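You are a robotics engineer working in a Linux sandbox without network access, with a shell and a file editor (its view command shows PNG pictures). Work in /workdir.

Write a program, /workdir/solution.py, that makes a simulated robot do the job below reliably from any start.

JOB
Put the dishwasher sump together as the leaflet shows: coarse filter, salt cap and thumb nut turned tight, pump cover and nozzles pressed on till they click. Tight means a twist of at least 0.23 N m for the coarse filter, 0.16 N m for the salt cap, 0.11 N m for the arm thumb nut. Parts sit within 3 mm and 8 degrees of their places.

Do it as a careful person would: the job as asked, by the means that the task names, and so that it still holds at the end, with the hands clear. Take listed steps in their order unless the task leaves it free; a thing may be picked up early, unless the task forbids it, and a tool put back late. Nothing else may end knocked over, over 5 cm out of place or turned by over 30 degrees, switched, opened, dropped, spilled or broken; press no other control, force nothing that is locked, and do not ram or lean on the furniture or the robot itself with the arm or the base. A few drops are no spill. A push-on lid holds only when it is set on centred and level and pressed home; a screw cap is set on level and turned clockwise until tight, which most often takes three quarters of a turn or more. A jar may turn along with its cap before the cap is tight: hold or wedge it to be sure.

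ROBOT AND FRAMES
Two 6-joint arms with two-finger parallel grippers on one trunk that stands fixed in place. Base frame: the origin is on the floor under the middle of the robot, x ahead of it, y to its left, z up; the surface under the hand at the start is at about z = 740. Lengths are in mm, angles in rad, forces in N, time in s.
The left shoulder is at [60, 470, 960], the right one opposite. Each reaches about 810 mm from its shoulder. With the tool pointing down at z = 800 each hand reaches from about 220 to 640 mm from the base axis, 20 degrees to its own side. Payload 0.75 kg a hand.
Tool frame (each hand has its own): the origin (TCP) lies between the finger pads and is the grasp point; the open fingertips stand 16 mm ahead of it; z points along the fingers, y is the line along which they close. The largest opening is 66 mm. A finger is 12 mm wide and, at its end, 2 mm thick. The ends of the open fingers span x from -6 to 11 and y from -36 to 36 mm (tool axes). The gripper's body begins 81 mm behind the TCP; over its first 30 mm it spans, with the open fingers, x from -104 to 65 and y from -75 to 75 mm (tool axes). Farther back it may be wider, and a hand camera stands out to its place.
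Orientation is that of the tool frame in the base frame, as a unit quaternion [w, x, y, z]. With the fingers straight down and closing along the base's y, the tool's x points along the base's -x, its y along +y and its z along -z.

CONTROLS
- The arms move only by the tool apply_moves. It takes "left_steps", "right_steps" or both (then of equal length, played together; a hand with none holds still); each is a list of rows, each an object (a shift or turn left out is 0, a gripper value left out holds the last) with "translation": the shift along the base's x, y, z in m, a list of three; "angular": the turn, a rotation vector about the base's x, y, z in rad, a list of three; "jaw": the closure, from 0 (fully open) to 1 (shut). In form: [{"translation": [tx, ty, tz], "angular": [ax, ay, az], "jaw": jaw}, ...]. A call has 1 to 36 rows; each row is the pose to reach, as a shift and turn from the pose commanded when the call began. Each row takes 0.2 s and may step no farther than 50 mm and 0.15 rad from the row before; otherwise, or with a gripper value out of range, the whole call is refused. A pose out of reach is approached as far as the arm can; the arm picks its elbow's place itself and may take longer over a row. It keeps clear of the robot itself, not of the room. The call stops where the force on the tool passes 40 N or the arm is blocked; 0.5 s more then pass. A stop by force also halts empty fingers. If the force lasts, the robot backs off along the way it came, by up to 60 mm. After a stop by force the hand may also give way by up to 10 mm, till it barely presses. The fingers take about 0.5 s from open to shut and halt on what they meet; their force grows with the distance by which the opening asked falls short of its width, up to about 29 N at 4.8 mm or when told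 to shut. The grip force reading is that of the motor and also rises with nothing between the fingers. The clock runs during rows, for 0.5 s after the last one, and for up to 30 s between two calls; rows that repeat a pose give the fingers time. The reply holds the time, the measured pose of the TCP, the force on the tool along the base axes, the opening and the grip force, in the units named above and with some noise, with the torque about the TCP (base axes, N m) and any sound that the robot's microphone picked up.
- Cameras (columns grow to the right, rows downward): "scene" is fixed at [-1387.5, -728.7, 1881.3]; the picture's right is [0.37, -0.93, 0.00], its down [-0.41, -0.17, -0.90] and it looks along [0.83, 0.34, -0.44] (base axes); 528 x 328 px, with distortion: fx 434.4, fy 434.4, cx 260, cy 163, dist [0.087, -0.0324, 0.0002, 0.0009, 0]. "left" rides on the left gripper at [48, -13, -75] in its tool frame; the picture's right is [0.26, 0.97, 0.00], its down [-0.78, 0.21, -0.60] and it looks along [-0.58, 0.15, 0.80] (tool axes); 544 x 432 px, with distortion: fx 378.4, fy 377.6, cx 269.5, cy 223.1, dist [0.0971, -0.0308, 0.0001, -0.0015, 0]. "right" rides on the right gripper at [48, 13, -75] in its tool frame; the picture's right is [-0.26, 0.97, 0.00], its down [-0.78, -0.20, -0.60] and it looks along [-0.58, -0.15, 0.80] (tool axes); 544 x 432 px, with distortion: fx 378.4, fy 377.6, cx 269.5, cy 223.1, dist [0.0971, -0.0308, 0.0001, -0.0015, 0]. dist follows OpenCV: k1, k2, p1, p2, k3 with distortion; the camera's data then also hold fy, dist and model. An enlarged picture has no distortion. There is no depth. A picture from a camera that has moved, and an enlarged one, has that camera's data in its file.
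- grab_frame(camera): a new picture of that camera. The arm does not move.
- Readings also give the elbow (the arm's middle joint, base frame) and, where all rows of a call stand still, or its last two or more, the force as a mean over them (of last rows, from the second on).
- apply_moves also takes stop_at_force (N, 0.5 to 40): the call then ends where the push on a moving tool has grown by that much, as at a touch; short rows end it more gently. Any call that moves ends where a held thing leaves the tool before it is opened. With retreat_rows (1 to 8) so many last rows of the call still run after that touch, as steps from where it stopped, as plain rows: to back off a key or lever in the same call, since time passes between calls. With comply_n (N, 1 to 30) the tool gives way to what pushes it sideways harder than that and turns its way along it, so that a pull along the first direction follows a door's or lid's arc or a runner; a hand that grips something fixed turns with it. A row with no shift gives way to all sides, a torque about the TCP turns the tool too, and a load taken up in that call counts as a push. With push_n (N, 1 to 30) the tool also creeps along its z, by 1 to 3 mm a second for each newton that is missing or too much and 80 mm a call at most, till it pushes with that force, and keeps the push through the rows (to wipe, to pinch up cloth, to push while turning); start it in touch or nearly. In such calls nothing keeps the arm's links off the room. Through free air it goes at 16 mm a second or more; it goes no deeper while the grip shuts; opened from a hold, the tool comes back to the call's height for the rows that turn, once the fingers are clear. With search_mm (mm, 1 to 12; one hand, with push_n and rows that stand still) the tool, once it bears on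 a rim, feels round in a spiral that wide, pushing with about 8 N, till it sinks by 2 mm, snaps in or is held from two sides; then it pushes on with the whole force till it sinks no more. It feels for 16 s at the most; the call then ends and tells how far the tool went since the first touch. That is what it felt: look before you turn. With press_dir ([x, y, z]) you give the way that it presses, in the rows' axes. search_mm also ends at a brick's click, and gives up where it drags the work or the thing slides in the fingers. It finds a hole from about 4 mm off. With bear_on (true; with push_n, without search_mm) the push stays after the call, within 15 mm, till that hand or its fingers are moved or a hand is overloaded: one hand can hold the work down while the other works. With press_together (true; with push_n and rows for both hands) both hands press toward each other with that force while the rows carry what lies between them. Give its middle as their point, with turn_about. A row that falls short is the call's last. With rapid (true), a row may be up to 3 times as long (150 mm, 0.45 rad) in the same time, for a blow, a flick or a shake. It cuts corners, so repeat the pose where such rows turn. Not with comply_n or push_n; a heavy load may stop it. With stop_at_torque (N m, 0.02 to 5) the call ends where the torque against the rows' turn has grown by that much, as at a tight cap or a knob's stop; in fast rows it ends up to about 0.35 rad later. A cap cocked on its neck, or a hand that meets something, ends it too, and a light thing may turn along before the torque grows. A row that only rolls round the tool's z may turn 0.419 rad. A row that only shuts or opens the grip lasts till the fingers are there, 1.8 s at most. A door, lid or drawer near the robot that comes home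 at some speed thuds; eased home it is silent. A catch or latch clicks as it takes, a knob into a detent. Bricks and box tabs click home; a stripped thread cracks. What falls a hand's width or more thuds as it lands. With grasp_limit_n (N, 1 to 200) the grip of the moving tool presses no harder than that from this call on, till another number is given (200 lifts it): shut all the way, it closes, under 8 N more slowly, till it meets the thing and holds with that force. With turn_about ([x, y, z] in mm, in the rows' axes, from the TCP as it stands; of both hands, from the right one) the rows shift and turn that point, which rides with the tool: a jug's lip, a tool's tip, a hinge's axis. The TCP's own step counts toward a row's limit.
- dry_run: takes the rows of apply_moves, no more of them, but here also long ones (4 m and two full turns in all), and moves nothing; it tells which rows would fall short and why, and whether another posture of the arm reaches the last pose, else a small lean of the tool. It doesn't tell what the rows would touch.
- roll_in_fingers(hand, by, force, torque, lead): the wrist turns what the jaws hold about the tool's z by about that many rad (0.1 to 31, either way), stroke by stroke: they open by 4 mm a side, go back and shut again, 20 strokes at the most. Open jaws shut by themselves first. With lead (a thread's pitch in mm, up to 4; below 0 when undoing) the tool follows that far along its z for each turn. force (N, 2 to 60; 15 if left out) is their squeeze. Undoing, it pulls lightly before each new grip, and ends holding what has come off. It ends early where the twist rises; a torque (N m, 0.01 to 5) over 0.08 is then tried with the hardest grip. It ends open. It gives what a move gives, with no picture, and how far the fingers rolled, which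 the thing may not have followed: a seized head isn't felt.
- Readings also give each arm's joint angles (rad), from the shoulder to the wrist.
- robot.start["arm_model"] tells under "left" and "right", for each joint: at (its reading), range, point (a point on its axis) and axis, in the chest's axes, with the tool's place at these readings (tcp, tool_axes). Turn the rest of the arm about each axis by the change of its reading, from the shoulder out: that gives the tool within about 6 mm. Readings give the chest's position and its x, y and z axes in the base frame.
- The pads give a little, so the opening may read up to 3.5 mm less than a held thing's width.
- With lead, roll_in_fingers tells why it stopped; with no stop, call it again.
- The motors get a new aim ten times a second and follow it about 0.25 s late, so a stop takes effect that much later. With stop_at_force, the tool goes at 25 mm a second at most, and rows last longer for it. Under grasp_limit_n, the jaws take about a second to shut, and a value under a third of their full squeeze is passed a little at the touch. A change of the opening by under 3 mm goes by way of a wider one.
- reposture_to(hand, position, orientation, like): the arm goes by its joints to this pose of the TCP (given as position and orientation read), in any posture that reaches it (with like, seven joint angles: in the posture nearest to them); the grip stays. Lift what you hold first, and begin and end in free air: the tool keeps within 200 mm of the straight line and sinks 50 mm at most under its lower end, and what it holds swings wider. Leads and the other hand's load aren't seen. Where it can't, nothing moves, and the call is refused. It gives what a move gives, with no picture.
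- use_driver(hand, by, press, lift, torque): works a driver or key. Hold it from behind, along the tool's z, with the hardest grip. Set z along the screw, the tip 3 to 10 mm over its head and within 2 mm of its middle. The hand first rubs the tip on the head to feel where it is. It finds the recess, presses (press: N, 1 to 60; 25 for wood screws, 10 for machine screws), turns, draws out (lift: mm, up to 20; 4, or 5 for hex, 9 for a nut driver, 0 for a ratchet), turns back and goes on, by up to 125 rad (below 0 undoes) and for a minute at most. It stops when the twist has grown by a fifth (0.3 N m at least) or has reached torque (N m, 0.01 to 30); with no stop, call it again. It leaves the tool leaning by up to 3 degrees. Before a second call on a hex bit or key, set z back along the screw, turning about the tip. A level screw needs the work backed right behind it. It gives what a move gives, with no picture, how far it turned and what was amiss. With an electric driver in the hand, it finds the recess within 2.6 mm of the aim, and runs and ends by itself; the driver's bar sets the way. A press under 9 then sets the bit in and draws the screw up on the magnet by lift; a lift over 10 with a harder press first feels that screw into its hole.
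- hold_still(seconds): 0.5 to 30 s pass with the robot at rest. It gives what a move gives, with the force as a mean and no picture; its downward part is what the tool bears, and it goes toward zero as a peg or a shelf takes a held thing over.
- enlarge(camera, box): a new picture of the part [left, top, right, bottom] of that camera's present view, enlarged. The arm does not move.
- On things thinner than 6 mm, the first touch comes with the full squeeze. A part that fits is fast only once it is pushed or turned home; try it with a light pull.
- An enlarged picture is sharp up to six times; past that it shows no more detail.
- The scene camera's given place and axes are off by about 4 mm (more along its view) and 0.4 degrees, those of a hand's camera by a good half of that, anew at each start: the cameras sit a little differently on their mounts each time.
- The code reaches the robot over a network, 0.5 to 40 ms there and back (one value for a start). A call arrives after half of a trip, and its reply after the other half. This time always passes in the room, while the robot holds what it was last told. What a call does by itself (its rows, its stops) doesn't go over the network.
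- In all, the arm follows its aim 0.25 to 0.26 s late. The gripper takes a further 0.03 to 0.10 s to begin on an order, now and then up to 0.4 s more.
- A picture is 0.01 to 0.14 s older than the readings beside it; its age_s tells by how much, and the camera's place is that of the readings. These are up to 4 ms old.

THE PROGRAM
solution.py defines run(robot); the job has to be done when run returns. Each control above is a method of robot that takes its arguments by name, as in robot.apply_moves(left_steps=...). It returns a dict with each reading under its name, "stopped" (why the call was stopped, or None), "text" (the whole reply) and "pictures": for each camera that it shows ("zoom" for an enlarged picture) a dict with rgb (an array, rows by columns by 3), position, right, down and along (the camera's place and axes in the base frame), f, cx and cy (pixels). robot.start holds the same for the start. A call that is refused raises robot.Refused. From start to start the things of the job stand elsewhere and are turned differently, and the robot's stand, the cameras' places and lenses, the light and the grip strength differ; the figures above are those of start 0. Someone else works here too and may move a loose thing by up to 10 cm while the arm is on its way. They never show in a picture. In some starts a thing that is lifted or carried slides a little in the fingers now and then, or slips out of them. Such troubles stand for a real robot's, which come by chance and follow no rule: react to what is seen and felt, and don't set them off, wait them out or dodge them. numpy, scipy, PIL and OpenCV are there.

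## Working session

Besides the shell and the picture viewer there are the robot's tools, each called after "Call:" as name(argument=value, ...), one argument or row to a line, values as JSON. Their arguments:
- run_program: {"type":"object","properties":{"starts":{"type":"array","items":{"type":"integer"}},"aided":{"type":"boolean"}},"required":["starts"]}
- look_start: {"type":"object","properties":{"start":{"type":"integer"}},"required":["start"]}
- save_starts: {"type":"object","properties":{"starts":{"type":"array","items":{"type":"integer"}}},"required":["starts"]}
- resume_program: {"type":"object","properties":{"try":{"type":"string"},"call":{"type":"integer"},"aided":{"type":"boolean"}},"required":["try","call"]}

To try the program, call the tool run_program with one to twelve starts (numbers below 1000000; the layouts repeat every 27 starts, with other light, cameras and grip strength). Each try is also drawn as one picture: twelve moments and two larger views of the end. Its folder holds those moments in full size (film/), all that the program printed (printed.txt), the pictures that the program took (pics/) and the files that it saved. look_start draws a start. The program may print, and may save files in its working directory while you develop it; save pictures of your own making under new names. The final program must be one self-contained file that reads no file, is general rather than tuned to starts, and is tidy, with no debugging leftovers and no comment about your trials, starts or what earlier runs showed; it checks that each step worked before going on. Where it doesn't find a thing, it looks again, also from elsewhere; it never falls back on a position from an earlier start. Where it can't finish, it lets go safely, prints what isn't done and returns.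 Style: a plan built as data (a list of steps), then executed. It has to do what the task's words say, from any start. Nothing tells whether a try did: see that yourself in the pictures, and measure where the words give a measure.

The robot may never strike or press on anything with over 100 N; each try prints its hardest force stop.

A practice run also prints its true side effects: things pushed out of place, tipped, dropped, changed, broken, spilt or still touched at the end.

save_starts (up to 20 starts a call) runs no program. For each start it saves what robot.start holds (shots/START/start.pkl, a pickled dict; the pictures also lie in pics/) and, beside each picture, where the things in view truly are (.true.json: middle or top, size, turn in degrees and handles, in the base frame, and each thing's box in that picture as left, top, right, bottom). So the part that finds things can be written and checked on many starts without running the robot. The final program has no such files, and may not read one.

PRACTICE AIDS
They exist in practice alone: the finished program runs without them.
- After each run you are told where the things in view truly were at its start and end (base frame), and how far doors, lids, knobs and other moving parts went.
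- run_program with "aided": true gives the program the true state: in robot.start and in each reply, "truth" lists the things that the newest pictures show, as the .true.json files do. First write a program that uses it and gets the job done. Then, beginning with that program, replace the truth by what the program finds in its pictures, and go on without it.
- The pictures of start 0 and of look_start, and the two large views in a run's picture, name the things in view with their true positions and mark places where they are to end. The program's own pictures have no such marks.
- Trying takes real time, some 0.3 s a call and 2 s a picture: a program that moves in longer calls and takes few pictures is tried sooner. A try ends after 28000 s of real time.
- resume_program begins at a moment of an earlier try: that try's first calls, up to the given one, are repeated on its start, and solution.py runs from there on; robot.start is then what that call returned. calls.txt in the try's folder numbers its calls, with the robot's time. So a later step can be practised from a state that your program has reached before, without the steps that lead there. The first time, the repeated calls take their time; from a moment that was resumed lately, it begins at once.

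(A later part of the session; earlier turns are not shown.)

View /workdir/m.png

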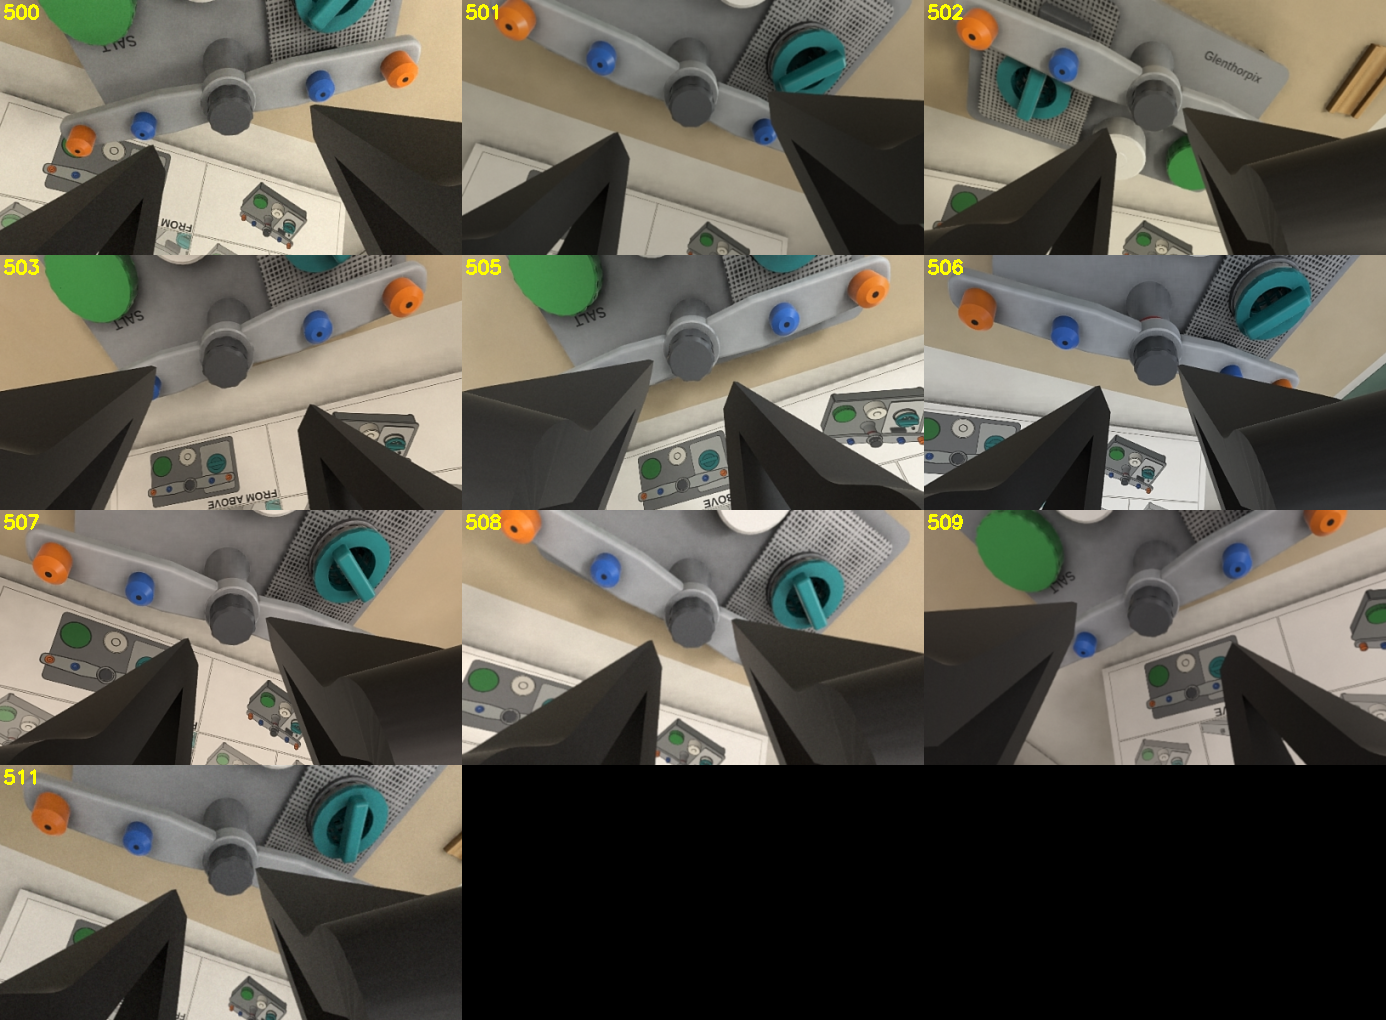

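```bash
cd /workdir; for i in $(seq 40); do [ $(wc -l < /tmp/r504.txt) -ge 2 ] && break; sleep 5; done; cat /tmp/r504.txt; python3 dev/clean.py; diff dev/clean_v1.py solution.py
```

```text
504 [(320, -540, 18, 0), (320, -470, 18, 3), (320, -402, 18, 3), (320, -402, 18, 6), (518, -530, 26, 9), (416, -610, 12, 15), (414, -522, 12, 18), (416, -608, 12, 18), (584, 266, 20, 21), (396, 266, 2
504 38s P-4+8 6s | sea-21> fla-17> sal-19> STROKE(salt-1.2) coa-19>
unused def run
undefined set()
lines 2360 longest 120 over 125: 0 over 120: 0
913,914c913,914
<     def __init__(self, thing):
<         super().__init__(f"the {thing.name} is not where it was")
---
>     def __init__(self, thing, words="is not where it was"):
>         super().__init__(f"the {thing.name} {words}")
1862c1862
<         self.obstacles = Chart(views, doubt=1.2).rims()
---
>         self.obstacles = self.foreign(Chart(views, doubt=1.2).rims())
1878a1879,1883
>     def foreign(self, rims):
>         """The rims that stand clear of the job's things, and so are neither these nor their shadows."""
>         points = np.vstack([carry(frame, [shape.middle, *shape.relief[::7]]) for shape, frame in self.cell.solids()])
>         return [rim for rim in rims if np.linalg.norm(points[:, :2] - rim[0], axis=1).min() > 12]
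> 
1970c1975
<                 self.obstacles = [rim for rim in self.obstacles if math.dist(rim[0], thing.pose()[:2, 3]) > 12]
---
>                 self.obstacles = self.foreign(self.obstacles)
2208,2211c2213,2219
<             if leg.merit > HARD or not (self.make_room(thing) or self.make_way(thing, step, seat, leg.merit)):
<                 self.move(thing, leg)
<                 if not leg.spots:
<                     return thing, leg.yaw
---
>             if leg.merit <= HARD and (self.make_room(thing) or self.make_way(thing, step, seat, leg.merit)):
>                 continue
>             if leg.merit < HOPELESS:
>                 raise Lost(thing, "is seen where no hand can take it to its place")
>             self.move(thing, leg)
>             if not leg.spots:
>                 return thing, leg.yaw
```

Call:
run_program(
  starts=[512,513,514,515,516,517,518,519,520,521,522,523],
  aided=false,
)

```text
start 512: the program ran to its end; ended at 1605 s after 1066 calls; force stops 0; side effects: none; picture: runs/044_start512/film.png
truly, at the start (base frame, mm): dishwasher sump middle [548.0, 56.0, 798.0], turned -90.0 degrees; sump seal middle [407.0, 201.0, 751.0], turned -94.0 degrees; flat screen middle [555.0, 241.0, 750.0], turned -94.0 degrees; fine filter middle [321.0, 287.0, 769.0], turned -166.0 degrees; pump impeller middle [322.0, -241.0, 753.0], turned -65.0 degrees; bearing ring middle [397.0, -48.0, 744.0], turned 142.0 degrees; spray arm middle [323.0, 75.0, 750.0], turned -91.0 degrees; coarse filter middle [624.0, -124.0, 773.0], turned 38.0 degrees; pump cover middle [396.0, 111.0, 756.0], turned 172.0 degrees; salt cap middle [477.0, -175.0, 750.0], turned 82.0 degrees; arm thumb nut middle [401.0, -153.0, 749.0],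 turned 117.0 degrees; orange nozzle middle [454.0, 331.0, 749.0], turned -117.0 degrees; orange nozzle middle [312.0, -189.0, 749.0], turned 0.0 degrees; yellow baby bottle middle [400.0, -305.0, 796.0], turned -90.0 degrees; trap cup middle [393.0, 367.0, 764.0], turned -90.0 degrees; outlet pipe middle [310.0, 405.0, 777.0], turned -90.0 degrees
truly, at the end (base frame, mm): dishwasher sump middle [540.0, 60.0, 798.0], turned -91.0 degrees; flat screen middle [541.0, 128.0, 800.0], turned -91.0 degrees; bearing ring middle [574.0, 49.0, 828.0], turned 162.0 degrees; spray arm middle [574.0, 49.0, 842.0], turned 86.0 degrees; coarse filter middle [533.0, 128.0, 795.0], turned -107.0 degrees; pump cover middle [496.0, 50.0, 802.0], turned 172.0 degrees; salt cap middle [507.0, -26.0, 798.0], turned 92.0 degrees; arm thumb nut middle [574.0, 49.0, 855.0], turned 154.0 degrees; blue nozzle middle [578.0, 109.0, 853.0], turned 176.0 degrees; orange nozzle middle [581.0, 155.0, 855.0], turned 140.0 degrees; blue nozzle middle [570.0, -11.0, 853.0], turned 105.0 degrees; orange nozzle middle [567.0, -56.0, 855.0], turned -174.0 degrees; trap cup middle [393.0, 367.0, 764.0], turned -90.0 degrees; yellow baby bottle middle [400.0, -305.0, 796.0], turned -90.0 degrees; bottle teat middle [315.0, -436.0, 758.0], turned -90.0 degrees; trap body middle [485.0, 411.0, 777.0], turned -90.0 degrees
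The sump is put together.

start 513: the program ran to its end; ended at 1747 s after 1130 calls; force stops 0; side effects: none; picture: runs/044_start513/film.png
truly, at the start (base frame, mm): dishwasher sump middle [525.0, 35.0, 798.0], turned -90.0 degrees; sump seal middle [321.0, 192.0, 751.0], turned -115.0 degrees; flat screen middle [595.0, 259.0, 750.0], turned -91.0 degrees; fine filter middle [408.0, 163.0, 769.0], turned 172.0 degrees; pump impeller middle [658.0, -44.0, 753.0], turned -141.0 degrees; bearing ring middle [403.0, -176.0, 744.0], turned 133.0 degrees; spray arm middle [322.0, -31.0, 750.0], turned -83.0 degrees; coarse filter middle [630.0, -207.0, 773.0], turned 179.0 degrees; pump cover middle [494.0, -223.0, 756.0], turned 18.0 degrees; salt cap middle [483.0, -139.0, 750.0], turned 168.0 degrees; arm thumb nut middle [403.0, -37.0, 749.0], turned -76.0 degrees; blue nozzle middle [347.0, 291.0, 747.0], turned -119.0 degrees; orange nozzle middle [414.0, -228.0, 749.0], turned -119.0 degrees; blue nozzle middle [409.0, -93.0, 747.0], turned -109.0 degrees; yellow baby bottle middle [400.0, -305.0, 796.0], turned -90.0 degrees; seal rest middle [321.0, 192.0, 744.0], turned -115.0 degrees
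truly, at the end (base frame, mm): dishwasher sump middle [503.0, 63.0, 798.0], turned -90.0 degrees; flat screen middle [503.0, 130.0, 800.0], turned -90.0 degrees; fine filter middle [495.0, 130.0, 779.0], turned 173.0 degrees; spray arm middle [537.0, 53.0, 842.0], turned -88.0 degrees; coarse filter middle [495.0, 131.0, 795.0], turned 44.0 degrees; pump cover middle [459.0, 53.0, 802.0], turned 170.0 degrees; salt cap middle [471.0, -23.0, 798.0], turned 169.0 degrees; arm thumb nut middle [537.0, 53.0, 855.0], turned -87.0 degrees; blue nozzle middle [535.0, 113.0, 853.0], turned -126.0 degrees; orange nozzle middle [541.0, -52.0, 855.0], turned 45.0 degrees; orange nozzle middle [533.0, 159.0, 855.0], turned 46.0 degrees; outlet pipe middle [310.0, 405.0, 777.0], turned -90.0 degrees; dip tube middle [395.0, 447.0, 774.0], turned -90.0 degrees; trap cup middle [393.0, 367.0, 764.0], turned -90.0 degrees; yellow baby bottle middle [400.0, -305.0, 796.0], turned -90.0 degrees; bottle teat middle [315.0, -436.0, 758.0], turned -90.0 degrees
The sump is put together.

start 514: the program ran to its end; ended at 1585 s after 1065 calls; force stops 0; side effects: none; picture: runs/044_start514/film.png
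truly, at the start (base frame, mm): dishwasher sump middle [519.0, -60.0, 798.0], turned -84.0 degrees; sump seal middle [431.0, 188.0, 751.0], turned -90.0 degrees; flat screen middle [578.0, 138.0, 750.0], turned -100.0 degrees; fine filter middle [310.0, 244.0, 769.0], turned 95.0 degrees; pump impeller middle [477.0, -233.0, 753.0], turned -132.0 degrees; bearing ring middle [316.0, -108.0, 744.0], turned -59.0 degrees; spray arm middle [391.0, -65.0, 750.0], turned -91.0 degrees; coarse filter middle [594.0, -257.0, 773.0], turned 69.0 degrees; pump cover middle [457.0, -305.0, 756.0], turned -77.0 degrees; salt cap middle [361.0, -308.0, 750.0], turned -141.0 degrees; arm thumb nut middle [284.0, -308.0, 749.0], turned 69.0 degrees; orange nozzle middle [390.0, 98.0, 749.0], turned -104.0 degrees; blue nozzle middle [306.0, -196.0, 747.0], turned 168.0 degrees; orange nozzle middle [331.0, 76.0, 749.0], turned -13.0 degrees; trap cup middle [393.0, 267.0, 764.0], turned -90.0 degrees; outlet pipe middle [310.0, 305.0, 777.0], turned -90.0 degrees
truly, at the end (base frame, mm): dishwasher sump middle [514.0, -64.0, 798.0], turned -86.0 degrees; flat screen middle [509.0, 4.0, 800.0], turned -87.0 degrees; fine filter middle [502.0, 4.0, 779.0], turned 116.0 degrees; bearing ring middle [548.0, -71.0, 828.0], turned -73.0 degrees; spray arm middle [548.0, -72.0, 842.0], turned -87.0 degrees; coarse filter middle [502.0, 3.0, 795.0], turned -93.0 degrees; pump cover middle [470.0, -77.0, 802.0], turned -93.0 degrees; salt cap middle [487.0, -152.0, 798.0], turned -168.0 degrees; arm thumb nut middle [548.0, -72.0, 855.0], turned -121.0 degrees; orange nozzle middle [542.0, 34.0, 855.0], turned -102.0 degrees; blue nozzle middle [545.0, -12.0, 853.0], turned -37.0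 degrees; orange nozzle middle [554.0, -177.0, 855.0], turned -49.0 degrees; yellow baby bottle middle [400.0, -405.0, 796.0], turned -90.0 degrees; dip tube middle [395.0, 347.0, 774.0], turned -90.0 degrees; upturned half bowl middle [460.0, 485.0, 793.0], turned -90.0 degrees; outlet pipe middle [310.0, 305.0, 777.0], turned -90.0 degrees
The sump is put together.

start 515: the program ran to its end; ended at 432 s after 223 calls; force stops 3, the hardest at 51 N; side effects: none; picture: runs/044_start515/film.png
truly, at the start (base frame, mm): dishwasher sump middle [521.0, -17.0, 798.0], turned -91.0 degrees; sump seal middle [362.0, 111.0, 751.0], turned -101.0 degrees; flat screen middle [524.0, 195.0, 750.0], turned -168.0 degrees; fine filter middle [291.0, 223.0, 769.0], turned 5.0 degrees; pump impeller middle [642.0, 35.0, 753.0], turned -89.0 degrees; bearing ring middle [377.0, -249.0, 744.0], turned 154.0 degrees; spray arm middle [297.0, -70.0, 750.0], turned -88.0 degrees; coarse filter middle [639.0, -230.0, 773.0], turned 1.0 degrees; pump cover middle [523.0, -215.0, 756.0], turned 129.0 degrees; salt cap middle [388.0, 27.0, 750.0], turned -84.0 degrees; arm thumb nut middle [262.0, -282.0, 749.0], turned 22.0 degrees; blue nozzle middle [391.0, 204.0, 747.0], turned 45.0 degrees; orange nozzle middle [401.0, -96.0, 749.0], turned 135.0 degrees; blue nozzle middle [328.0, -275.0, 747.0], turned -87.0 degrees; orange nozzle middle [429.0, -168.0, 749.0], turned 36.0 degrees; seal rest middle [362.0, 111.0, 744.0], turned -101.0 degrees
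truly, at the end (base frame, mm): dishwasher sump middle [509.0, -26.0, 798.0], turned -91.0 degrees; sump seal middle [296.0, 151.0, 742.0], turned -103.0 degrees; flat screen middle [524.0, 195.0, 750.0], turned -168.0 degrees; fine filter middle [285.0, 230.0, 769.0], turned 7.0 degrees; pump impeller middle [642.0, 35.0, 753.0], turned -89.0 degrees; bearing ring middle [377.0, -249.0, 744.0], turned 154.0 degrees; spray arm middle [297.0, -70.0, 750.0], turned -88.0 degrees; coarse filter middle [639.0, -230.0, 773.0], turned 1.0 degrees; pump cover middle [523.0, -215.0, 756.0], turned 129.0 degrees; salt cap middle [388.0, 27.0, 750.0], turned -84.0 degrees; arm thumb nut middle [262.0, -282.0, 749.0], turned 22.0 degrees; orange nozzle middle [429.0, -168.0, 749.0], turned 36.0 degrees; yellow baby bottle middle [400.0, -355.0, 796.0], turned -90.0 degrees; outlet pipe middle [310.0, 355.0, 777.0], turned -90.0 degrees; dip tube middle [395.0, 397.0, 774.0], turned -90.0 degrees; bottle teat middle [315.0, -418.0, 758.0], turned -90.0 degrees
Not done: seal, impeller, flat screen, pump cover, fine filter, salt cap, bearing ring, coarse filter, spray arm, thumb nut, blue nozzle, blue nozzle, orange nozzle, orange nozzle (the fingers did not get down round the seal).

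start 516: the program ran to its end; ended at 1723 s after 1161 calls; force stops 0; side effects: none; picture: runs/044_start516/film.png
truly, at the start (base frame, mm): dishwasher sump middle [565.0, 51.0, 798.0], turned -101.0 degrees; sump seal middle [382.0, 313.0, 751.0], turned -91.0 degrees; flat screen middle [526.0, 288.0, 750.0], turned 146.0 degrees; fine filter middle [291.0, 338.0, 769.0], turned 111.0 degrees; pump impeller middle [289.0, -148.0, 753.0], turned -6.0 degrees; bearing ring middle [263.0, 72.0, 744.0], turned 31.0 degrees; spray arm middle [329.0, 141.0, 750.0], turned -91.0 degrees; coarse filter middle [695.0, -191.0, 773.0], turned 9.0 degrees; pump cover middle [507.0, -135.0, 756.0], turned 24.0 degrees; salt cap middle [381.0, -105.0, 750.0], turned -121.0 degrees; arm thumb nut middle [309.0, -91.0, 749.0], turned 90.0 degrees; blue nozzle middle [417.0, 77.0, 747.0], turned -112.0 degrees; orange nozzle middle [435.0, 165.0, 749.0], turned -176.0 degrees; blue nozzle middle [274.0, 4.0, 747.0], turned -97.0 degrees; orange nozzle middle [377.0, -3.0, 749.0], turned 64.0 degrees; seal rest middle [382.0, 313.0, 744.0], turned -91.0 degrees
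truly, at the end (base frame, mm): dishwasher sump middle [549.0, 53.0, 798.0], turned -102.0 degrees; flat screen middle [564.0, 119.0, 800.0], turned -102.0 degrees; bearing ring middle [581.0, 36.0, 828.0], turned -141.0 degrees; spray arm middle [581.0, 36.0, 842.0], turned -100.0 degrees; coarse filter middle [556.0, 121.0, 795.0], turned -111.0 degrees; pump cover middle [504.0, 52.0, 802.0], turned 62.0 degrees; salt cap middle [500.0, -25.0, 798.0], turned -136.0 degrees; arm thumb nut middle [581.0, 36.0, 855.0], turned 136.0 degrees; blue nozzle middle [591.0, 95.0, 853.0], turned -104.0 degrees; orange nozzle middle [563.0, -68.0, 855.0], turned 143.0 degrees; blue nozzle middle [571.0, -23.0, 853.0], turned 134.0 degrees; orange nozzle middle [598.0, 140.0, 855.0], turned 83.0 degrees; outlet pipe middle [310.0, 455.0, 777.0], turned -90.0 degrees; trap cup middle [393.0, 417.0, 764.0], turned -90.0 degrees; dip tube middle [395.0, 497.0, 774.0], turned -90.0 degrees; vent insert middle [315.0, -475.0, 749.0], turned -90.0 degrees
The sump is put together.

start 517: the program ran to its end; ended at 1662 s after 1120 calls; force stops 0; side effects: none; picture: runs/044_start517/film.png
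truly, at the start (base frame, mm): dishwasher sump middle [523.0, 4.0, 798.0], turned -98.0 degrees; sump seal middle [397.0, 222.0, 751.0], turned -95.0 degrees; flat screen middle [545.0, 195.0, 750.0], turned -90.0 degrees; fine filter middle [316.0, 213.0, 769.0], turned 26.0 degrees; pump impeller middle [322.0, -172.0, 753.0], turned -132.0 degrees; bearing ring middle [455.0, -164.0, 744.0], turned 150.0 degrees; spray arm middle [310.0, -5.0, 750.0], turned -90.0 degrees; coarse filter middle [594.0, -283.0, 773.0], turned -10.0 degrees; pump cover middle [484.0, -234.0, 756.0], turned -27.0 degrees; salt cap middle [370.0, -249.0, 750.0], turned -108.0 degrees; arm thumb nut middle [257.0, -163.0, 749.0], turned 107.0 degrees; blue nozzle middle [494.0, 280.0, 747.0], turned -138.0 degrees; orange nozzle middle [304.0, 153.0, 749.0], turned -47.0 degrees; blue nozzle middle [384.0, -6.0, 747.0], turned -108.0 degrees; orange nozzle middle [371.0, 43.0, 749.0], turned -26.0 degrees; yellow baby bottle middle [400.0, -355.0, 796.0], turned -90.0 degrees
truly, at the end (base frame, mm): dishwasher sump middle [517.0, -2.0, 798.0], turned -100.0 degrees; flat screen middle [528.0, 65.0, 800.0], turned -99.0 degrees; fine filter middle [521.0, 66.0, 779.0], turned 27.0 degrees; bearing ring middle [548.0, -17.0, 828.0], turned 143.0 degrees; spray arm middle [549.0, -18.0, 842.0], turned -100.0 degrees; coarse filter middle [521.0, 66.0, 795.0], turned 175.0 degrees; pump cover middle [472.0, -4.0, 802.0], turned -6.0 degrees; salt cap middle [470.0, -81.0, 798.0], turned -127.0 degrees; arm thumb nut middle [548.0, -18.0, 855.0], turned -96.0 degrees; orange nozzle middle [530.0, -122.0, 855.0], turned -95.0 degrees; blue nozzle middle [560.0, 41.0, 853.0], turned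 -90.0 degrees; orange nozzle middle [568.0, 86.0, 855.0], turned -8.0 degrees; yellow baby bottle middle [400.0, -355.0, 796.0], turned -90.0 degrees; outlet pipe middle [310.0, 355.0, 777.0], turned -90.0 degrees; dip tube middle [395.0, 397.0, 774.0], turned -90.0 degrees; bottle teat middle [315.0, -418.0, 758.0], turned -90.0 degrees
The sump is put together.

start 518: the program ran to its end; ended at 1750 s after 1197 calls; force stops 0; side effects: none; picture: runs/044_start518/film.png
truly, at the start (base frame, mm): dishwasher sump middle [526.0, 72.0, 798.0], turned -174.0 degrees; sump seal middle [420.0, 224.0, 751.0], turned -87.0 degrees; flat screen middle [563.0, 229.0, 750.0], turned 94.0 degrees; fine filter middle [283.0, 282.0, 769.0], turned -170.0 degrees; pump impeller middle [448.0, -142.0, 753.0], turned 52.0 degrees; bearing ring middle [294.0, -98.0, 744.0], turned -70.0 degrees; spray arm middle [324.0, 62.0, 750.0], turned -98.0 degrees; coarse filter middle [273.0, -192.0, 773.0], turned 74.0 degrees; pump cover middle [623.0, -119.0, 756.0], turned 111.0 degrees; salt cap middle [413.0, -215.0, 750.0], turned -172.0 degrees; arm thumb nut middle [508.0, -155.0, 749.0], turned 173.0 degrees; blue nozzle middle [468.0, -77.0, 747.0], turned 55.0 degrees; orange nozzle middle [480.0, -225.0, 749.0], turned 138.0 degrees; blue nozzle middle [352.0, 299.0, 747.0], turned -172.0 degrees; orange nozzle middle [566.0, -249.0, 749.0], turned -164.0 degrees; yellow baby bottle middle [400.0, -305.0, 796.0], turned -90.0 degrees
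truly, at the end (base frame, mm): dishwasher sump middle [516.0, 83.0, 798.0], turned -177.0 degrees; flat screen middle [583.0, 86.0, 800.0], turned -176.0 degrees; fine filter middle [584.0, 94.0, 779.0], turned 40.0 degrees; spray arm middle [507.0, 49.0, 842.0], turned 2.0 degrees; coarse filter middle [583.0, 94.0, 795.0], turned -76.0 degrees; pump cover middle [504.0, 126.0, 802.0], turned 86.0 degrees; salt cap middle [428.0, 111.0, 798.0], turned 151.0 degrees; arm thumb nut middle [507.0, 48.0, 855.0], turned -136.0 degrees; blue nozzle middle [567.0, 51.0, 853.0], turned 74.0 degrees; orange nozzle middle [613.0, 53.0, 855.0], turned -71.0 degrees; blue nozzle middle [447.0, 46.0, 853.0], turned 167.0 degrees; outlet pipe middle [310.0, 405.0, 777.0], turned -90.0 degrees; dip tube middle [395.0, 447.0, 774.0], turned -90.0 degrees; trap cup middle [393.0, 367.0, 764.0], turned -90.0 degrees; yellow baby bottle middle [400.0, -305.0, 796.0], turned -90.0 degrees; bottle teat middle [315.0, -436.0, 758.0], turned -90.0 degrees
The sump is put together.

start 519: the program ran to its end; ended at 1620 s after 1074 calls; force stops 0; side effects: none; picture: runs/044_start519/film.png
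truly, at the start (base frame, mm): dishwasher sump middle [545.0, 102.0, 798.0], turned -99.0 degrees; sump seal middle [402.0, 295.0, 751.0], turned -86.0 degrees; flat screen middle [538.0, 298.0, 750.0], turned -88.0 degrees; fine filter middle [323.0, 272.0, 769.0], turned -86.0 degrees; pump impeller middle [375.0, 70.0, 753.0], turned -121.0 degrees; bearing ring middle [377.0, 199.0, 744.0], turned -22.0 degrees; spray arm middle [310.0, 95.0, 750.0], turned -90.0 degrees; coarse filter middle [571.0, -119.0, 773.0], turned 4.0 degrees; pump cover middle [491.0, -85.0, 756.0], turned -27.0 degrees; salt cap middle [331.0, -113.0, 750.0], turned 119.0 degrees; blue nozzle middle [377.0, 141.0, 747.0], turned -101.0 degrees; orange nozzle middle [401.0, 15.0, 749.0], turned -132.0 degrees; trap cup middle [393.0, 417.0, 764.0], turned -90.0 degrees; seal rest middle [402.0, 295.0, 744.0], turned -86.0 degrees; outlet pipe middle [310.0, 455.0, 777.0], turned -90.0 degrees; trap body middle [485.0, 461.0, 777.0], turned -90.0 degrees
truly, at the end (base frame, mm): dishwasher sump middle [541.0, 104.0, 798.0], turned -100.0 degrees; flat screen middle [553.0, 171.0, 800.0], turned -101.0 degrees; fine filter middle [546.0, 173.0, 779.0], turned -75.0 degrees; spray arm middle [573.0, 89.0, 842.0], turned -97.0 degrees; coarse filter middle [545.0, 173.0, 795.0], turned -123.0 degrees; pump cover middle [496.0, 103.0, 802.0], turned 22.0 degrees; salt cap middle [494.0, 26.0, 798.0], turned 138.0 degrees; arm thumb nut middle [572.0, 88.0, 855.0], turned 119.0 degrees; blue nozzle middle [565.0, 29.0, 853.0], turned 115.0 degrees; orange nozzle middle [560.0, -16.0, 855.0], turned 103.0 degrees; blue nozzle middle [580.0, 148.0, 853.0], turned -107.0 degrees; orange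 nozzle middle [585.0, 194.0, 855.0], turned -110.0 degrees; outlet pipe middle [310.0, 455.0, 777.0], turned -90.0 degrees; trap cup middle [393.0, 417.0, 764.0], turned -90.0 degrees; dip tube middle [395.0, 497.0, 774.0], turned -90.0 degrees; vent insert middle [315.0, -475.0, 749.0], turned -90.0 degrees
The sump is put together.

start 520: the program ran to its end; ended at 1721 s after 1170 calls; force stops 0; side effects: none; picture: runs/044_start520/film.png
truly, at the start (base frame, mm): dishwasher sump middle [532.0, 83.0, 798.0], turned -96.0 degrees; sump seal middle [402.0, 296.0, 751.0], turned -74.0 degrees; flat screen middle [564.0, 273.0, 750.0], turned -87.0 degrees; fine filter middle [309.0, 368.0, 769.0], turned 157.0 degrees; pump impeller middle [395.0, -84.0, 753.0], turned -96.0 degrees; spray arm middle [280.0, 196.0, 750.0], turned -79.0 degrees; coarse filter middle [662.0, -181.0, 773.0], turned 68.0 degrees; pump cover middle [398.0, -182.0, 756.0], turned -155.0 degrees; salt cap middle [383.0, 56.0, 750.0], turned -139.0 degrees; arm thumb nut middle [380.0, -20.0, 749.0], turned -53.0 degrees; orange nozzle middle [476.0, -79.0, 749.0], turned -148.0 degrees; blue nozzle middle [568.0, -97.0, 747.0], turned -88.0 degrees; orange nozzle middle [301.0, -183.0, 749.0], turned -68.0 degrees; seal rest middle [402.0, 296.0, 744.0], turned -74.0 degrees; trap cup middle [393.0, 417.0, 764.0], turned -90.0 degrees; trap body middle [485.0, 461.0, 777.0], turned -90.0 degrees
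truly, at the end (base frame, mm): dishwasher sump middle [526.0, 81.0, 798.0], turned -99.0 degrees; flat screen middle [536.0, 148.0, 800.0], turned -99.0 degrees; spray arm middle [558.0, 66.0, 842.0], turned 83.0 degrees; coarse filter middle [528.0, 150.0, 795.0], turned -68.0 degrees; pump cover middle [481.0, 78.0, 802.0], turned 6.0 degrees; salt cap middle [481.0, 1.0, 798.0], turned -137.0 degrees; arm thumb nut middle [558.0, 66.0, 855.0], turned -23.0 degrees; blue nozzle middle [566.0, 125.0, 853.0], turned -74.0 degrees; orange nozzle middle [545.0, -39.0, 855.0], turned -145.0 degrees; blue nozzle middle [550.0, 6.0, 853.0], turned -86.0 degrees; orange nozzle middle [572.0, 170.0, 855.0], turned -25.0 degrees; outlet pipe middle [310.0, 455.0, 777.0], turned -90.0 degrees; trap cup middle [393.0, 417.0, 764.0], turned -90.0 degrees; dip tube middle [395.0, 497.0, 774.0], turned -90.0 degrees; vent insert middle [315.0, -475.0, 749.0], turned -90.0 degrees; trap body middle [485.0, 461.0, 777.0], turned -90.0 degrees
The sump is put together.

start 521: the program ran to its end; ended at 1638 s after 1081 calls; force stops 0; side effects: none; picture: runs/044_start521/film.png
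truly, at the start (base frame, mm): dishwasher sump middle [522.0, -43.0, 798.0], turned -89.0 degrees; sump seal middle [437.0, 169.0, 751.0], turned -79.0 degrees; flat screen middle [610.0, 156.0, 750.0], turned -106.0 degrees; fine filter middle [317.0, 178.0, 769.0], turned -120.0 degrees; pump impeller middle [383.0, -24.0, 753.0], turned 120.0 degrees; bearing ring middle [622.0, -239.0, 744.0], turned -51.0 degrees; spray arm middle [283.0, -46.0, 750.0], turned -94.0 degrees; coarse filter middle [604.0, -321.0, 773.0], turned -150.0 degrees; pump cover middle [367.0, -195.0, 756.0], turned -133.0 degrees; salt cap middle [323.0, -286.0, 750.0], turned 66.0 degrees; arm thumb nut middle [439.0, -302.0, 749.0], turned -45.0 degrees; blue nozzle middle [404.0, 55.0, 747.0], turned -133.0 degrees; orange nozzle middle [662.0, -118.0, 749.0], turned 140.0 degrees; blue nozzle middle [363.0, -131.0, 747.0], turned 69.0 degrees; orange nozzle middle [541.0, -269.0, 749.0], turned -84.0 degrees; seal rest middle [437.0, 169.0, 744.0], turned -79.0 degrees
truly, at the end (base frame, mm): dishwasher sump middle [521.0, -45.0, 798.0], turned -90.0 degrees; flat screen middle [521.0, 23.0, 800.0], turned -90.0 degrees; bearing ring middle [555.0, -55.0, 828.0], turned -8.0 degrees; spray arm middle [554.0, -55.0, 842.0], turned -89.0 degrees; coarse filter middle [513.0, 23.0, 795.0], turned 117.0 degrees; pump cover middle [476.0, -55.0, 802.0], turned -130.0 degrees; salt cap middle [488.0, -131.0, 798.0], turned 76.0 degrees; arm thumb nut middle [554.0, -55.0, 855.0], turned 154.0 degrees; orange nozzle middle [553.0, 50.0, 855.0], turned 159.0 degrees; blue nozzle middle [553.0, 5.0, 853.0], turned 89.0 degrees; orange nozzle middle [556.0, -161.0, 855.0], turned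 -83.0 degrees; yellow baby bottle middle [400.0, -405.0, 796.0], turned -90.0 degrees; dip tube middle [395.0, 347.0, 774.0], turned -90.0 degrees; upturned half bowl middle [460.0, 485.0, 793.0], turned -90.0 degrees; outlet pipe middle [310.0, 305.0, 777.0], turned -90.0 degrees; bottle teat middle [315.0, -400.0, 758.0], turned -90.0 degrees
The sump is put together.

start 522: the program ran to its end; ended at 1574 s after 1109 calls; force stops 0; side effects: none; picture: runs/044_start522/film.png
truly, at the start (base frame, mm): dishwasher sump middle [525.0, 85.0, 798.0], turned -90.0 degrees; sump seal middle [418.0, 256.0, 751.0], turned -87.0 degrees; flat screen middle [575.0, 313.0, 750.0], turned -98.0 degrees; fine filter middle [325.0, 313.0, 769.0], turned -151.0 degrees; pump impeller middle [389.0, 154.0, 753.0], turned 25.0 degrees; bearing ring middle [282.0, -113.0, 744.0], turned 142.0 degrees; spray arm middle [310.0, 95.0, 750.0], turned -90.0 degrees; coarse filter middle [580.0, -135.0, 773.0], turned 96.0 degrees; pump cover middle [380.0, 21.0, 756.0], turned -105.0 degrees; salt cap middle [474.0, -136.0, 750.0], turned 163.0 degrees; arm thumb nut middle [370.0, -147.0, 749.0], turned 121.0 degrees; blue nozzle middle [318.0, -57.0, 747.0], turned -34.0 degrees; orange nozzle middle [345.0, -98.0, 749.0], turned 79.0 degrees; blue nozzle middle [524.0, -62.0, 747.0], turned 97.0 degrees; orange nozzle middle [401.0, 81.0, 749.0], turned -20.0 degrees; yellow baby bottle middle [400.0, -255.0, 796.0], turned -90.0 degrees
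truly, at the end (base frame, mm): dishwasher sump middle [509.0, 98.0, 798.0], turned -87.0 degrees; flat screen middle [507.0, 166.0, 800.0], turned -87.0 degrees; fine filter middle [498.0, 166.0, 779.0], turned -159.0 degrees; spray arm middle [544.0, 90.0, 842.0], turned -90.0 degrees; coarse filter middle [498.0, 166.0, 795.0], turned -38.0 degrees; pump cover middle [466.0, 86.0, 802.0], turned -83.0 degrees; salt cap middle [481.0, 11.0, 798.0], turned 145.0 degrees; arm thumb nut middle [544.0, 90.0, 855.0], turned 160.0 degrees; blue nozzle middle [544.0, 150.0, 853.0], turned -14.0 degrees; orange nozzle middle [544.0, -16.0, 855.0], turned 71.0 degrees; orange nozzle middle [544.0, 196.0, 855.0], turned -56.0 degrees; outlet pipe middle [310.0, 455.0, 777.0], turned -90.0 degrees; trap cup middle [393.0, 417.0, 764.0], turned -90.0 degrees; dip tube middle [395.0, 497.0, 774.0], turned -90.0 degrees; bottle teat middle [315.0, -386.0, 758.0], turned -90.0 degrees; vent insert middle [315.0, -475.0, 749.0], turned -90.0 degrees
The sump is put together.

start 523: the program ran to its end; ended at 1405 s after 1004 calls; force stops 0; side effects: none; picture: runs/044_start523/film.png
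truly, at the start (base frame, mm): dishwasher sump middle [525.0, -165.0, 798.0], turned -90.0 degrees; sump seal middle [402.0, 69.0, 751.0], turned -93.0 degrees; flat screen middle [576.0, 55.0, 750.0], turned 105.0 degrees; fine filter middle [279.0, 110.0, 769.0], turned 27.0 degrees; pump impeller middle [408.0, -162.0, 753.0], turned 130.0 degrees; bearing ring middle [419.0, -222.0, 744.0], turned 178.0 degrees; spray arm middle [290.0, -112.0, 750.0], turned -86.0 degrees; coarse filter middle [604.0, -404.0, 773.0], turned -12.0 degrees; pump cover middle [438.0, -399.0, 756.0], turned -56.0 degrees; salt cap middle [327.0, -349.0, 750.0], turned 73.0 degrees; arm thumb nut middle [529.0, -339.0, 749.0], turned 150.0 degrees; blue nozzle middle [349.0, -218.0, 747.0], turned 151.0 degrees; orange nozzle middle [638.0, -146.0, 749.0], turned -14.0 degrees; orange nozzle middle [456.0, -325.0, 749.0], turned 171.0 degrees; seal rest middle [402.0, 69.0, 744.0], turned -93.0 degrees; outlet pipe middle [310.0, 205.0, 777.0], turned -90.0 degrees
truly, at the end (base frame, mm): dishwasher sump middle [524.0, -165.0, 798.0], turned -89.0 degrees; flat screen middle [523.0, -97.0, 800.0], turned -89.0 degrees; pump impeller middle [481.0, -176.0, 799.0], turned 135.0 degrees; spray arm middle [559.0, -174.0, 842.0], turned -89.0 degrees; coarse filter middle [515.0, -97.0, 795.0], turned -175.0 degrees; pump cover middle [480.0, -176.0, 802.0], turned -36.0 degrees; salt cap middle [494.0, -251.0, 798.0], turned 74.0 degrees; arm thumb nut middle [558.0, -174.0, 855.0], turned 170.0 degrees; blue nozzle middle [560.0, -234.0, 853.0], turned 130.0 degrees; orange nozzle middle [557.0, -68.0, 855.0], turned 15.0 degrees; orange nozzle middle [560.0, -280.0, 855.0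], turned 131.0 degrees; yellow baby bottle middle [400.0, -505.0, 796.0], turned -90.0 degrees; upturned half bowl middle [460.0, 385.0, 793.0], turned -90.0 degrees; bottle teat middle [315.0, -500.0, 758.0], turned -90.0 degrees; green baby bottle middle [485.0, -505.0, 796.0], turned -90.0 degrees; flanged seal middle [360.0, 520.0, 748.0], turned -90.0 degrees
The sump is put together.
```

```bash
cd /workdir && cp solution.py dev/clean_v2.py && ls runs/044_start515 && ls runs/044_start515/pics | head -80 && cat runs/044_start515/printed.txt
```

```text
calls.txt
film
film.png
pics
printed.txt
solution.py
000_left.json
000_left.png
000_right.json
000_right.png
000_scene.json
000_scene.png
006_left.json
006_left.png
008_left.json
008_left.png
011_left.json
011_left.png
013_left.json
013_left.png
016_left.json
016_left.png
018_left.json
018_left.png
021_left.json
021_left.png
023_left.json
023_left.png
026_left.json
026_left.png
028_left.json
028_left.png
031_left.json
031_left.png
033_left.json
033_left.png
036_left.json
036_left.png
039_left.json
039_left.png
043_right.json
043_right.png
045_right.json
045_right.png
048_right.json
048_right.png
050_right.json
050_right.png
053_right.json
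053_right.png
055_right.json
055_right.png
058_right.json
058_right.png
060_right.json
060_right.png
062_right.json
062_right.png
065_right.json
065_right.png
067_right.json
067_right.png
070_right.json
070_right.png
072_right.json
072_right.png
075_right.json
075_right.png
078_zoom.json
078_zoom.png
082_zoom.json
082_zoom.png
084_zoom.json
084_zoom.png
088_zoom.json
088_zoom.png
092_zoom.json
092_zoom.png
094_zoom.json
094_zoom.png
098_zoom.json
098_zoom.png
100_zoom.json
100_zoom.png
102_zoom.json
102_zoom.png
Not done: seal, impeller, flat screen, pump cover, fine filter, salt cap, bearing ring, coarse filter, spray arm, thumb nut, blue nozzle, blue nozzle, orange nozzle, orange nozzle (the fingers did not get down round the seal).
```

```bash
cd /workdir && cat dev/pv.py && cat dev/ends.py && ls runs/044_start515/film && head -c 9000 runs/044_start515/calls.txt
```

```text
import sys, glob, cv2, numpy as np, json
out, run, cols, sc = sys.argv[1], sys.argv[2], int(sys.argv[3]), float(sys.argv[4]); ims = []
for n in sys.argv[5:]:
    f = sorted(glob.glob(f'/workdir/runs/{run}/pics/{int(n):03d}_*.png'))[0]; im = cv2.resize(cv2.imread(f), (int(544*sc), int(432*sc)), interpolation=cv2.INTER_AREA)
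    p = json.load(open(f[:-3] + 'json'))['position']; cv2.putText(im, f'{n} {[round(x) for x in p]}', (3, 14), 0, .45, (0, 255, 255), 1); ims.append(im)
while len(ims) % cols: ims.append(ims[0] * 0)
cv2.imwrite(out, np.vstack([np.hstack(ims[i:i+cols]) for i in range(0, len(ims), cols)]))
import sys, glob, cv2, numpy as np
ims = []
for d in sorted(glob.glob(f'/workdir/runs/{sys.argv[1]}_start*')):
    if 'put together' not in open(d + '/printed.txt').read(): continue
    f = max(glob.glob(d + '/pics/*.png'), key=lambda f: int(f.split('/')[-1].split('_')[0]))
    im = cv2.imread(f)[:300]; im = cv2.resize(im, None, fx=.85, fy=.85, interpolation=cv2.INTER_AREA); cv2.putText(im, d[-3:], (3, 18), 0, .6, (0, 255, 255), 2); ims.append(im)
while len(ims) % 3: ims.append(ims[0] * 0)
cv2.imwrite('/workdir/m.png', np.vstack([np.hstack(ims[i:i+3]) for i in range(0, len(ims), 3)]))
00_0s.png
01_19s.png
02_38s.png
03_58s.png
04_75s.png
05_101s.png
06_160s.png
07_195s.png
08_263s.png
09_317s.png
10_372s.png
11_432s.png
1 0.8 s reposture_to
2 1.5 s reposture_to
3 4.6 s apply_moves
4 7.5 s apply_moves
5 7.5 s grab_frame
6 10.3 s apply_moves
7 10.3 s grab_frame
8 12.9 s apply_moves
9 12.9 s grab_frame
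10 15.1 s apply_moves
11 15.1 s grab_frame
12 18.7 s apply_moves
13 18.7 s grab_frame
14 21.9 s apply_moves
15 21.9 s grab_frame
16 25.7 s apply_moves
17 25.7 s grab_frame
18 27.9 s apply_moves
19 27.9 s grab_frame
20 30.9 s apply_moves
21 30.9 s grab_frame
22 33.1 s apply_moves
23 33.1 s grab_frame
24 37.9 s apply_moves
25 37.9 s grab_frame
26 42.3 s apply_moves
27 42.3 s grab_frame
28 46.7 s apply_moves
29 46.7 s grab_frame
30 52.1 s apply_moves
31 52.1 s grab_frame
32 55.1 s apply_moves
33 58.2 s apply_moves
34 58.3 s grab_frame
35 61.1 s apply_moves
36 61.1 s grab_frame
37 63.7 s apply_moves
38 63.7 s grab_frame
39 66.1 s apply_moves
40 66.1 s grab_frame
41 69.1 s apply_moves
42 69.1 s grab_frame
43 72.5 s apply_moves
44 72.5 s grab_frame
45 74.9 s apply_moves
46 74.9 s grab_frame
47 77.5 s apply_moves
48 77.5 s grab_frame
49 79.5 s apply_moves
50 79.5 s grab_frame
51 81.7 s apply_moves
52 81.7 s grab_frame
53 86.5 s apply_moves
54 86.5 s grab_frame
55 90.9 s apply_moves
56 90.9 s grab_frame
57 95.3 s apply_moves
58 95.3 s grab_frame
59 100.5 s apply_moves
60 100.5 s grab_frame
61 133.6 s apply_moves
62 133.7 s enlarge
63 141.5 s apply_moves
64 145.1 s apply_moves
65 145.1 s enlarge
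66 147.9 s apply_moves
67 147.9 s enlarge
68 160.4 s apply_moves
69 164.0 s apply_moves
70 164.0 s enlarge
71 167.5 s apply_moves
72 171.7 s apply_moves
73 171.7 s enlarge
74 176.4 s apply_moves
75 176.4 s enlarge
76 179.8 s apply_moves
77 183.2 s apply_moves
78 183.2 s enlarge
79 187.3 s apply_moves
80 187.3 s enlarge
81 189.4 s apply_moves
82 189.4 s enlarge
83 191.8 s apply_moves
84 195.0 s apply_moves
85 195.0 s enlarge
86 198.3 s apply_moves
87 201.7 s apply_moves
88 201.7 s enlarge
89 203.8 s apply_moves
90 203.8 s enlarge
91 207.0 s apply_moves
92 207.0 s enlarge
93 211.0 s apply_moves
94 214.9 s apply_moves
95 214.9 s enlarge
96 248.2 s apply_moves
97 252.2 s apply_moves
98 252.2 s enlarge
99 254.6 s apply_moves
100 255.9 s apply_moves
101 257.2 s apply_moves
102 258.4 s apply_moves
103 259.5 s apply_moves
104 261.0 s apply_moves
105 263.4 s apply_moves
106 264.3 s apply_moves
107 265.6 s apply_moves
108 267.3 s apply_moves
109 269.5 s apply_moves
110 269.5 s enlarge
111 283.8 s apply_moves
112 287.6 s apply_moves
113 287.6 s enlarge
114 289.0 s apply_moves
115 289.0 s enlarge
116 290.4 s apply_moves
117 291.7 s apply_moves
118 292.9 s apply_moves
119 294.0 s apply_moves
120 295.5 s apply_moves
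121 297.2 s apply_moves
122 297.2 s enlarge
123 300.7 s apply_moves
124 300.7 s grab_frame
125 302.2 s enlarge
126 303.6 s apply_moves
127 304.8 s apply_moves
128 305.9 s apply_moves
129 307.0 s apply_moves
130 308.1 s apply_moves
131 309.2 s apply_moves
132 310.4 s apply_moves
133 311.5 s apply_moves
134 313.0 s apply_moves
135 315.2 s apply_moves
136 315.2 s grab_frame
137 316.7 s enlarge
138 318.1 s apply_moves
139 319.2 s apply_moves
140 320.3 s apply_moves
141 321.5 s apply_moves
142 322.6 s apply_moves
143 323.7 s apply_moves
144 324.8 s apply_moves
145 326.0 s apply_moves
146 327.5 s apply_moves
147 329.2 s apply_moves
148 329.2 s grab_frame
149 330.7 s enlarge
150 332.8 s apply_moves
151 332.8 s grab_frame
152 334.1 s enlarge
153 335.6 s apply_moves
154 336.7 s apply_moves
155 337.8 s apply_moves
156 338.9 s apply_moves
157 340.1 s apply_moves
158 341.2 s apply_moves
159 342.3 s apply_moves
160 343.8 s apply_moves
161 345.6 s apply_moves
162 345.6 s grab_frame
163 347.2 s enlarge
164 349.2 s apply_moves
165 352.5 s apply_moves
166 352.5 s enlarge
167 353.9 s apply_moves
168 355.0 s apply_moves
169 356.1 s apply_moves
170 357.3 s apply_moves
171 358.4 s apply_moves
172 359.5 s apply_moves
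173 360.6 s apply_moves
174 361.8 s apply_moves
175 362.9 s apply_moves
176 363.7 s reposture_to
177 364.6 s apply_moves
178 365.7 s apply_moves
179 367.4 s apply_moves
180 371.0 s apply_moves
181 371.0 s enlarge
182 372.4 s apply_moves
183 372.4 s enlarge
184 373.8 s apply_moves
185 374.9 s apply_moves
186 376.0 s apply_moves
187 377.0 s apply_moves
188 377.7 s reposture_to
189 381.9 s apply_moves
190 381.9 s enlarge
191 383.3 s apply_moves
192 383.3 s enlarge
193 384.7 s apply_moves
194 385.8 s apply_moves
195 386.9 s apply_moves
196 388.1 s apply_moves
197 389.2 s apply_moves
198 393.4 s apply_moves
199 393.4 s enlarge
200 394.8 s apply_moves
201 394.8 s enlarge
202 396.2 s apply_moves
203 397.4 s apply_moves
204 398.5 s apply_moves
205 399.6 s apply_moves
206 400.7 s apply_moves
207 406.4 s apply_moves
208 406.4 s enlarge
209 409.1 s apply_moves
210 409.1 s enlarge
211 410.4 s apply_moves
212 411.8 s apply_moves
213 413.1 s apply_moves
214 419.5 s apply_moves
215 419.5 s enlarge
216 421.1 s apply_moves
217 421.1 s enlarge
218 422.5 s apply_moves
219 423.7 s apply_moves
220 424.8 s apply_moves
221 425.9 s apply_moves
222 426.6 s reposture_to
223 431.8 s apply_moves
```

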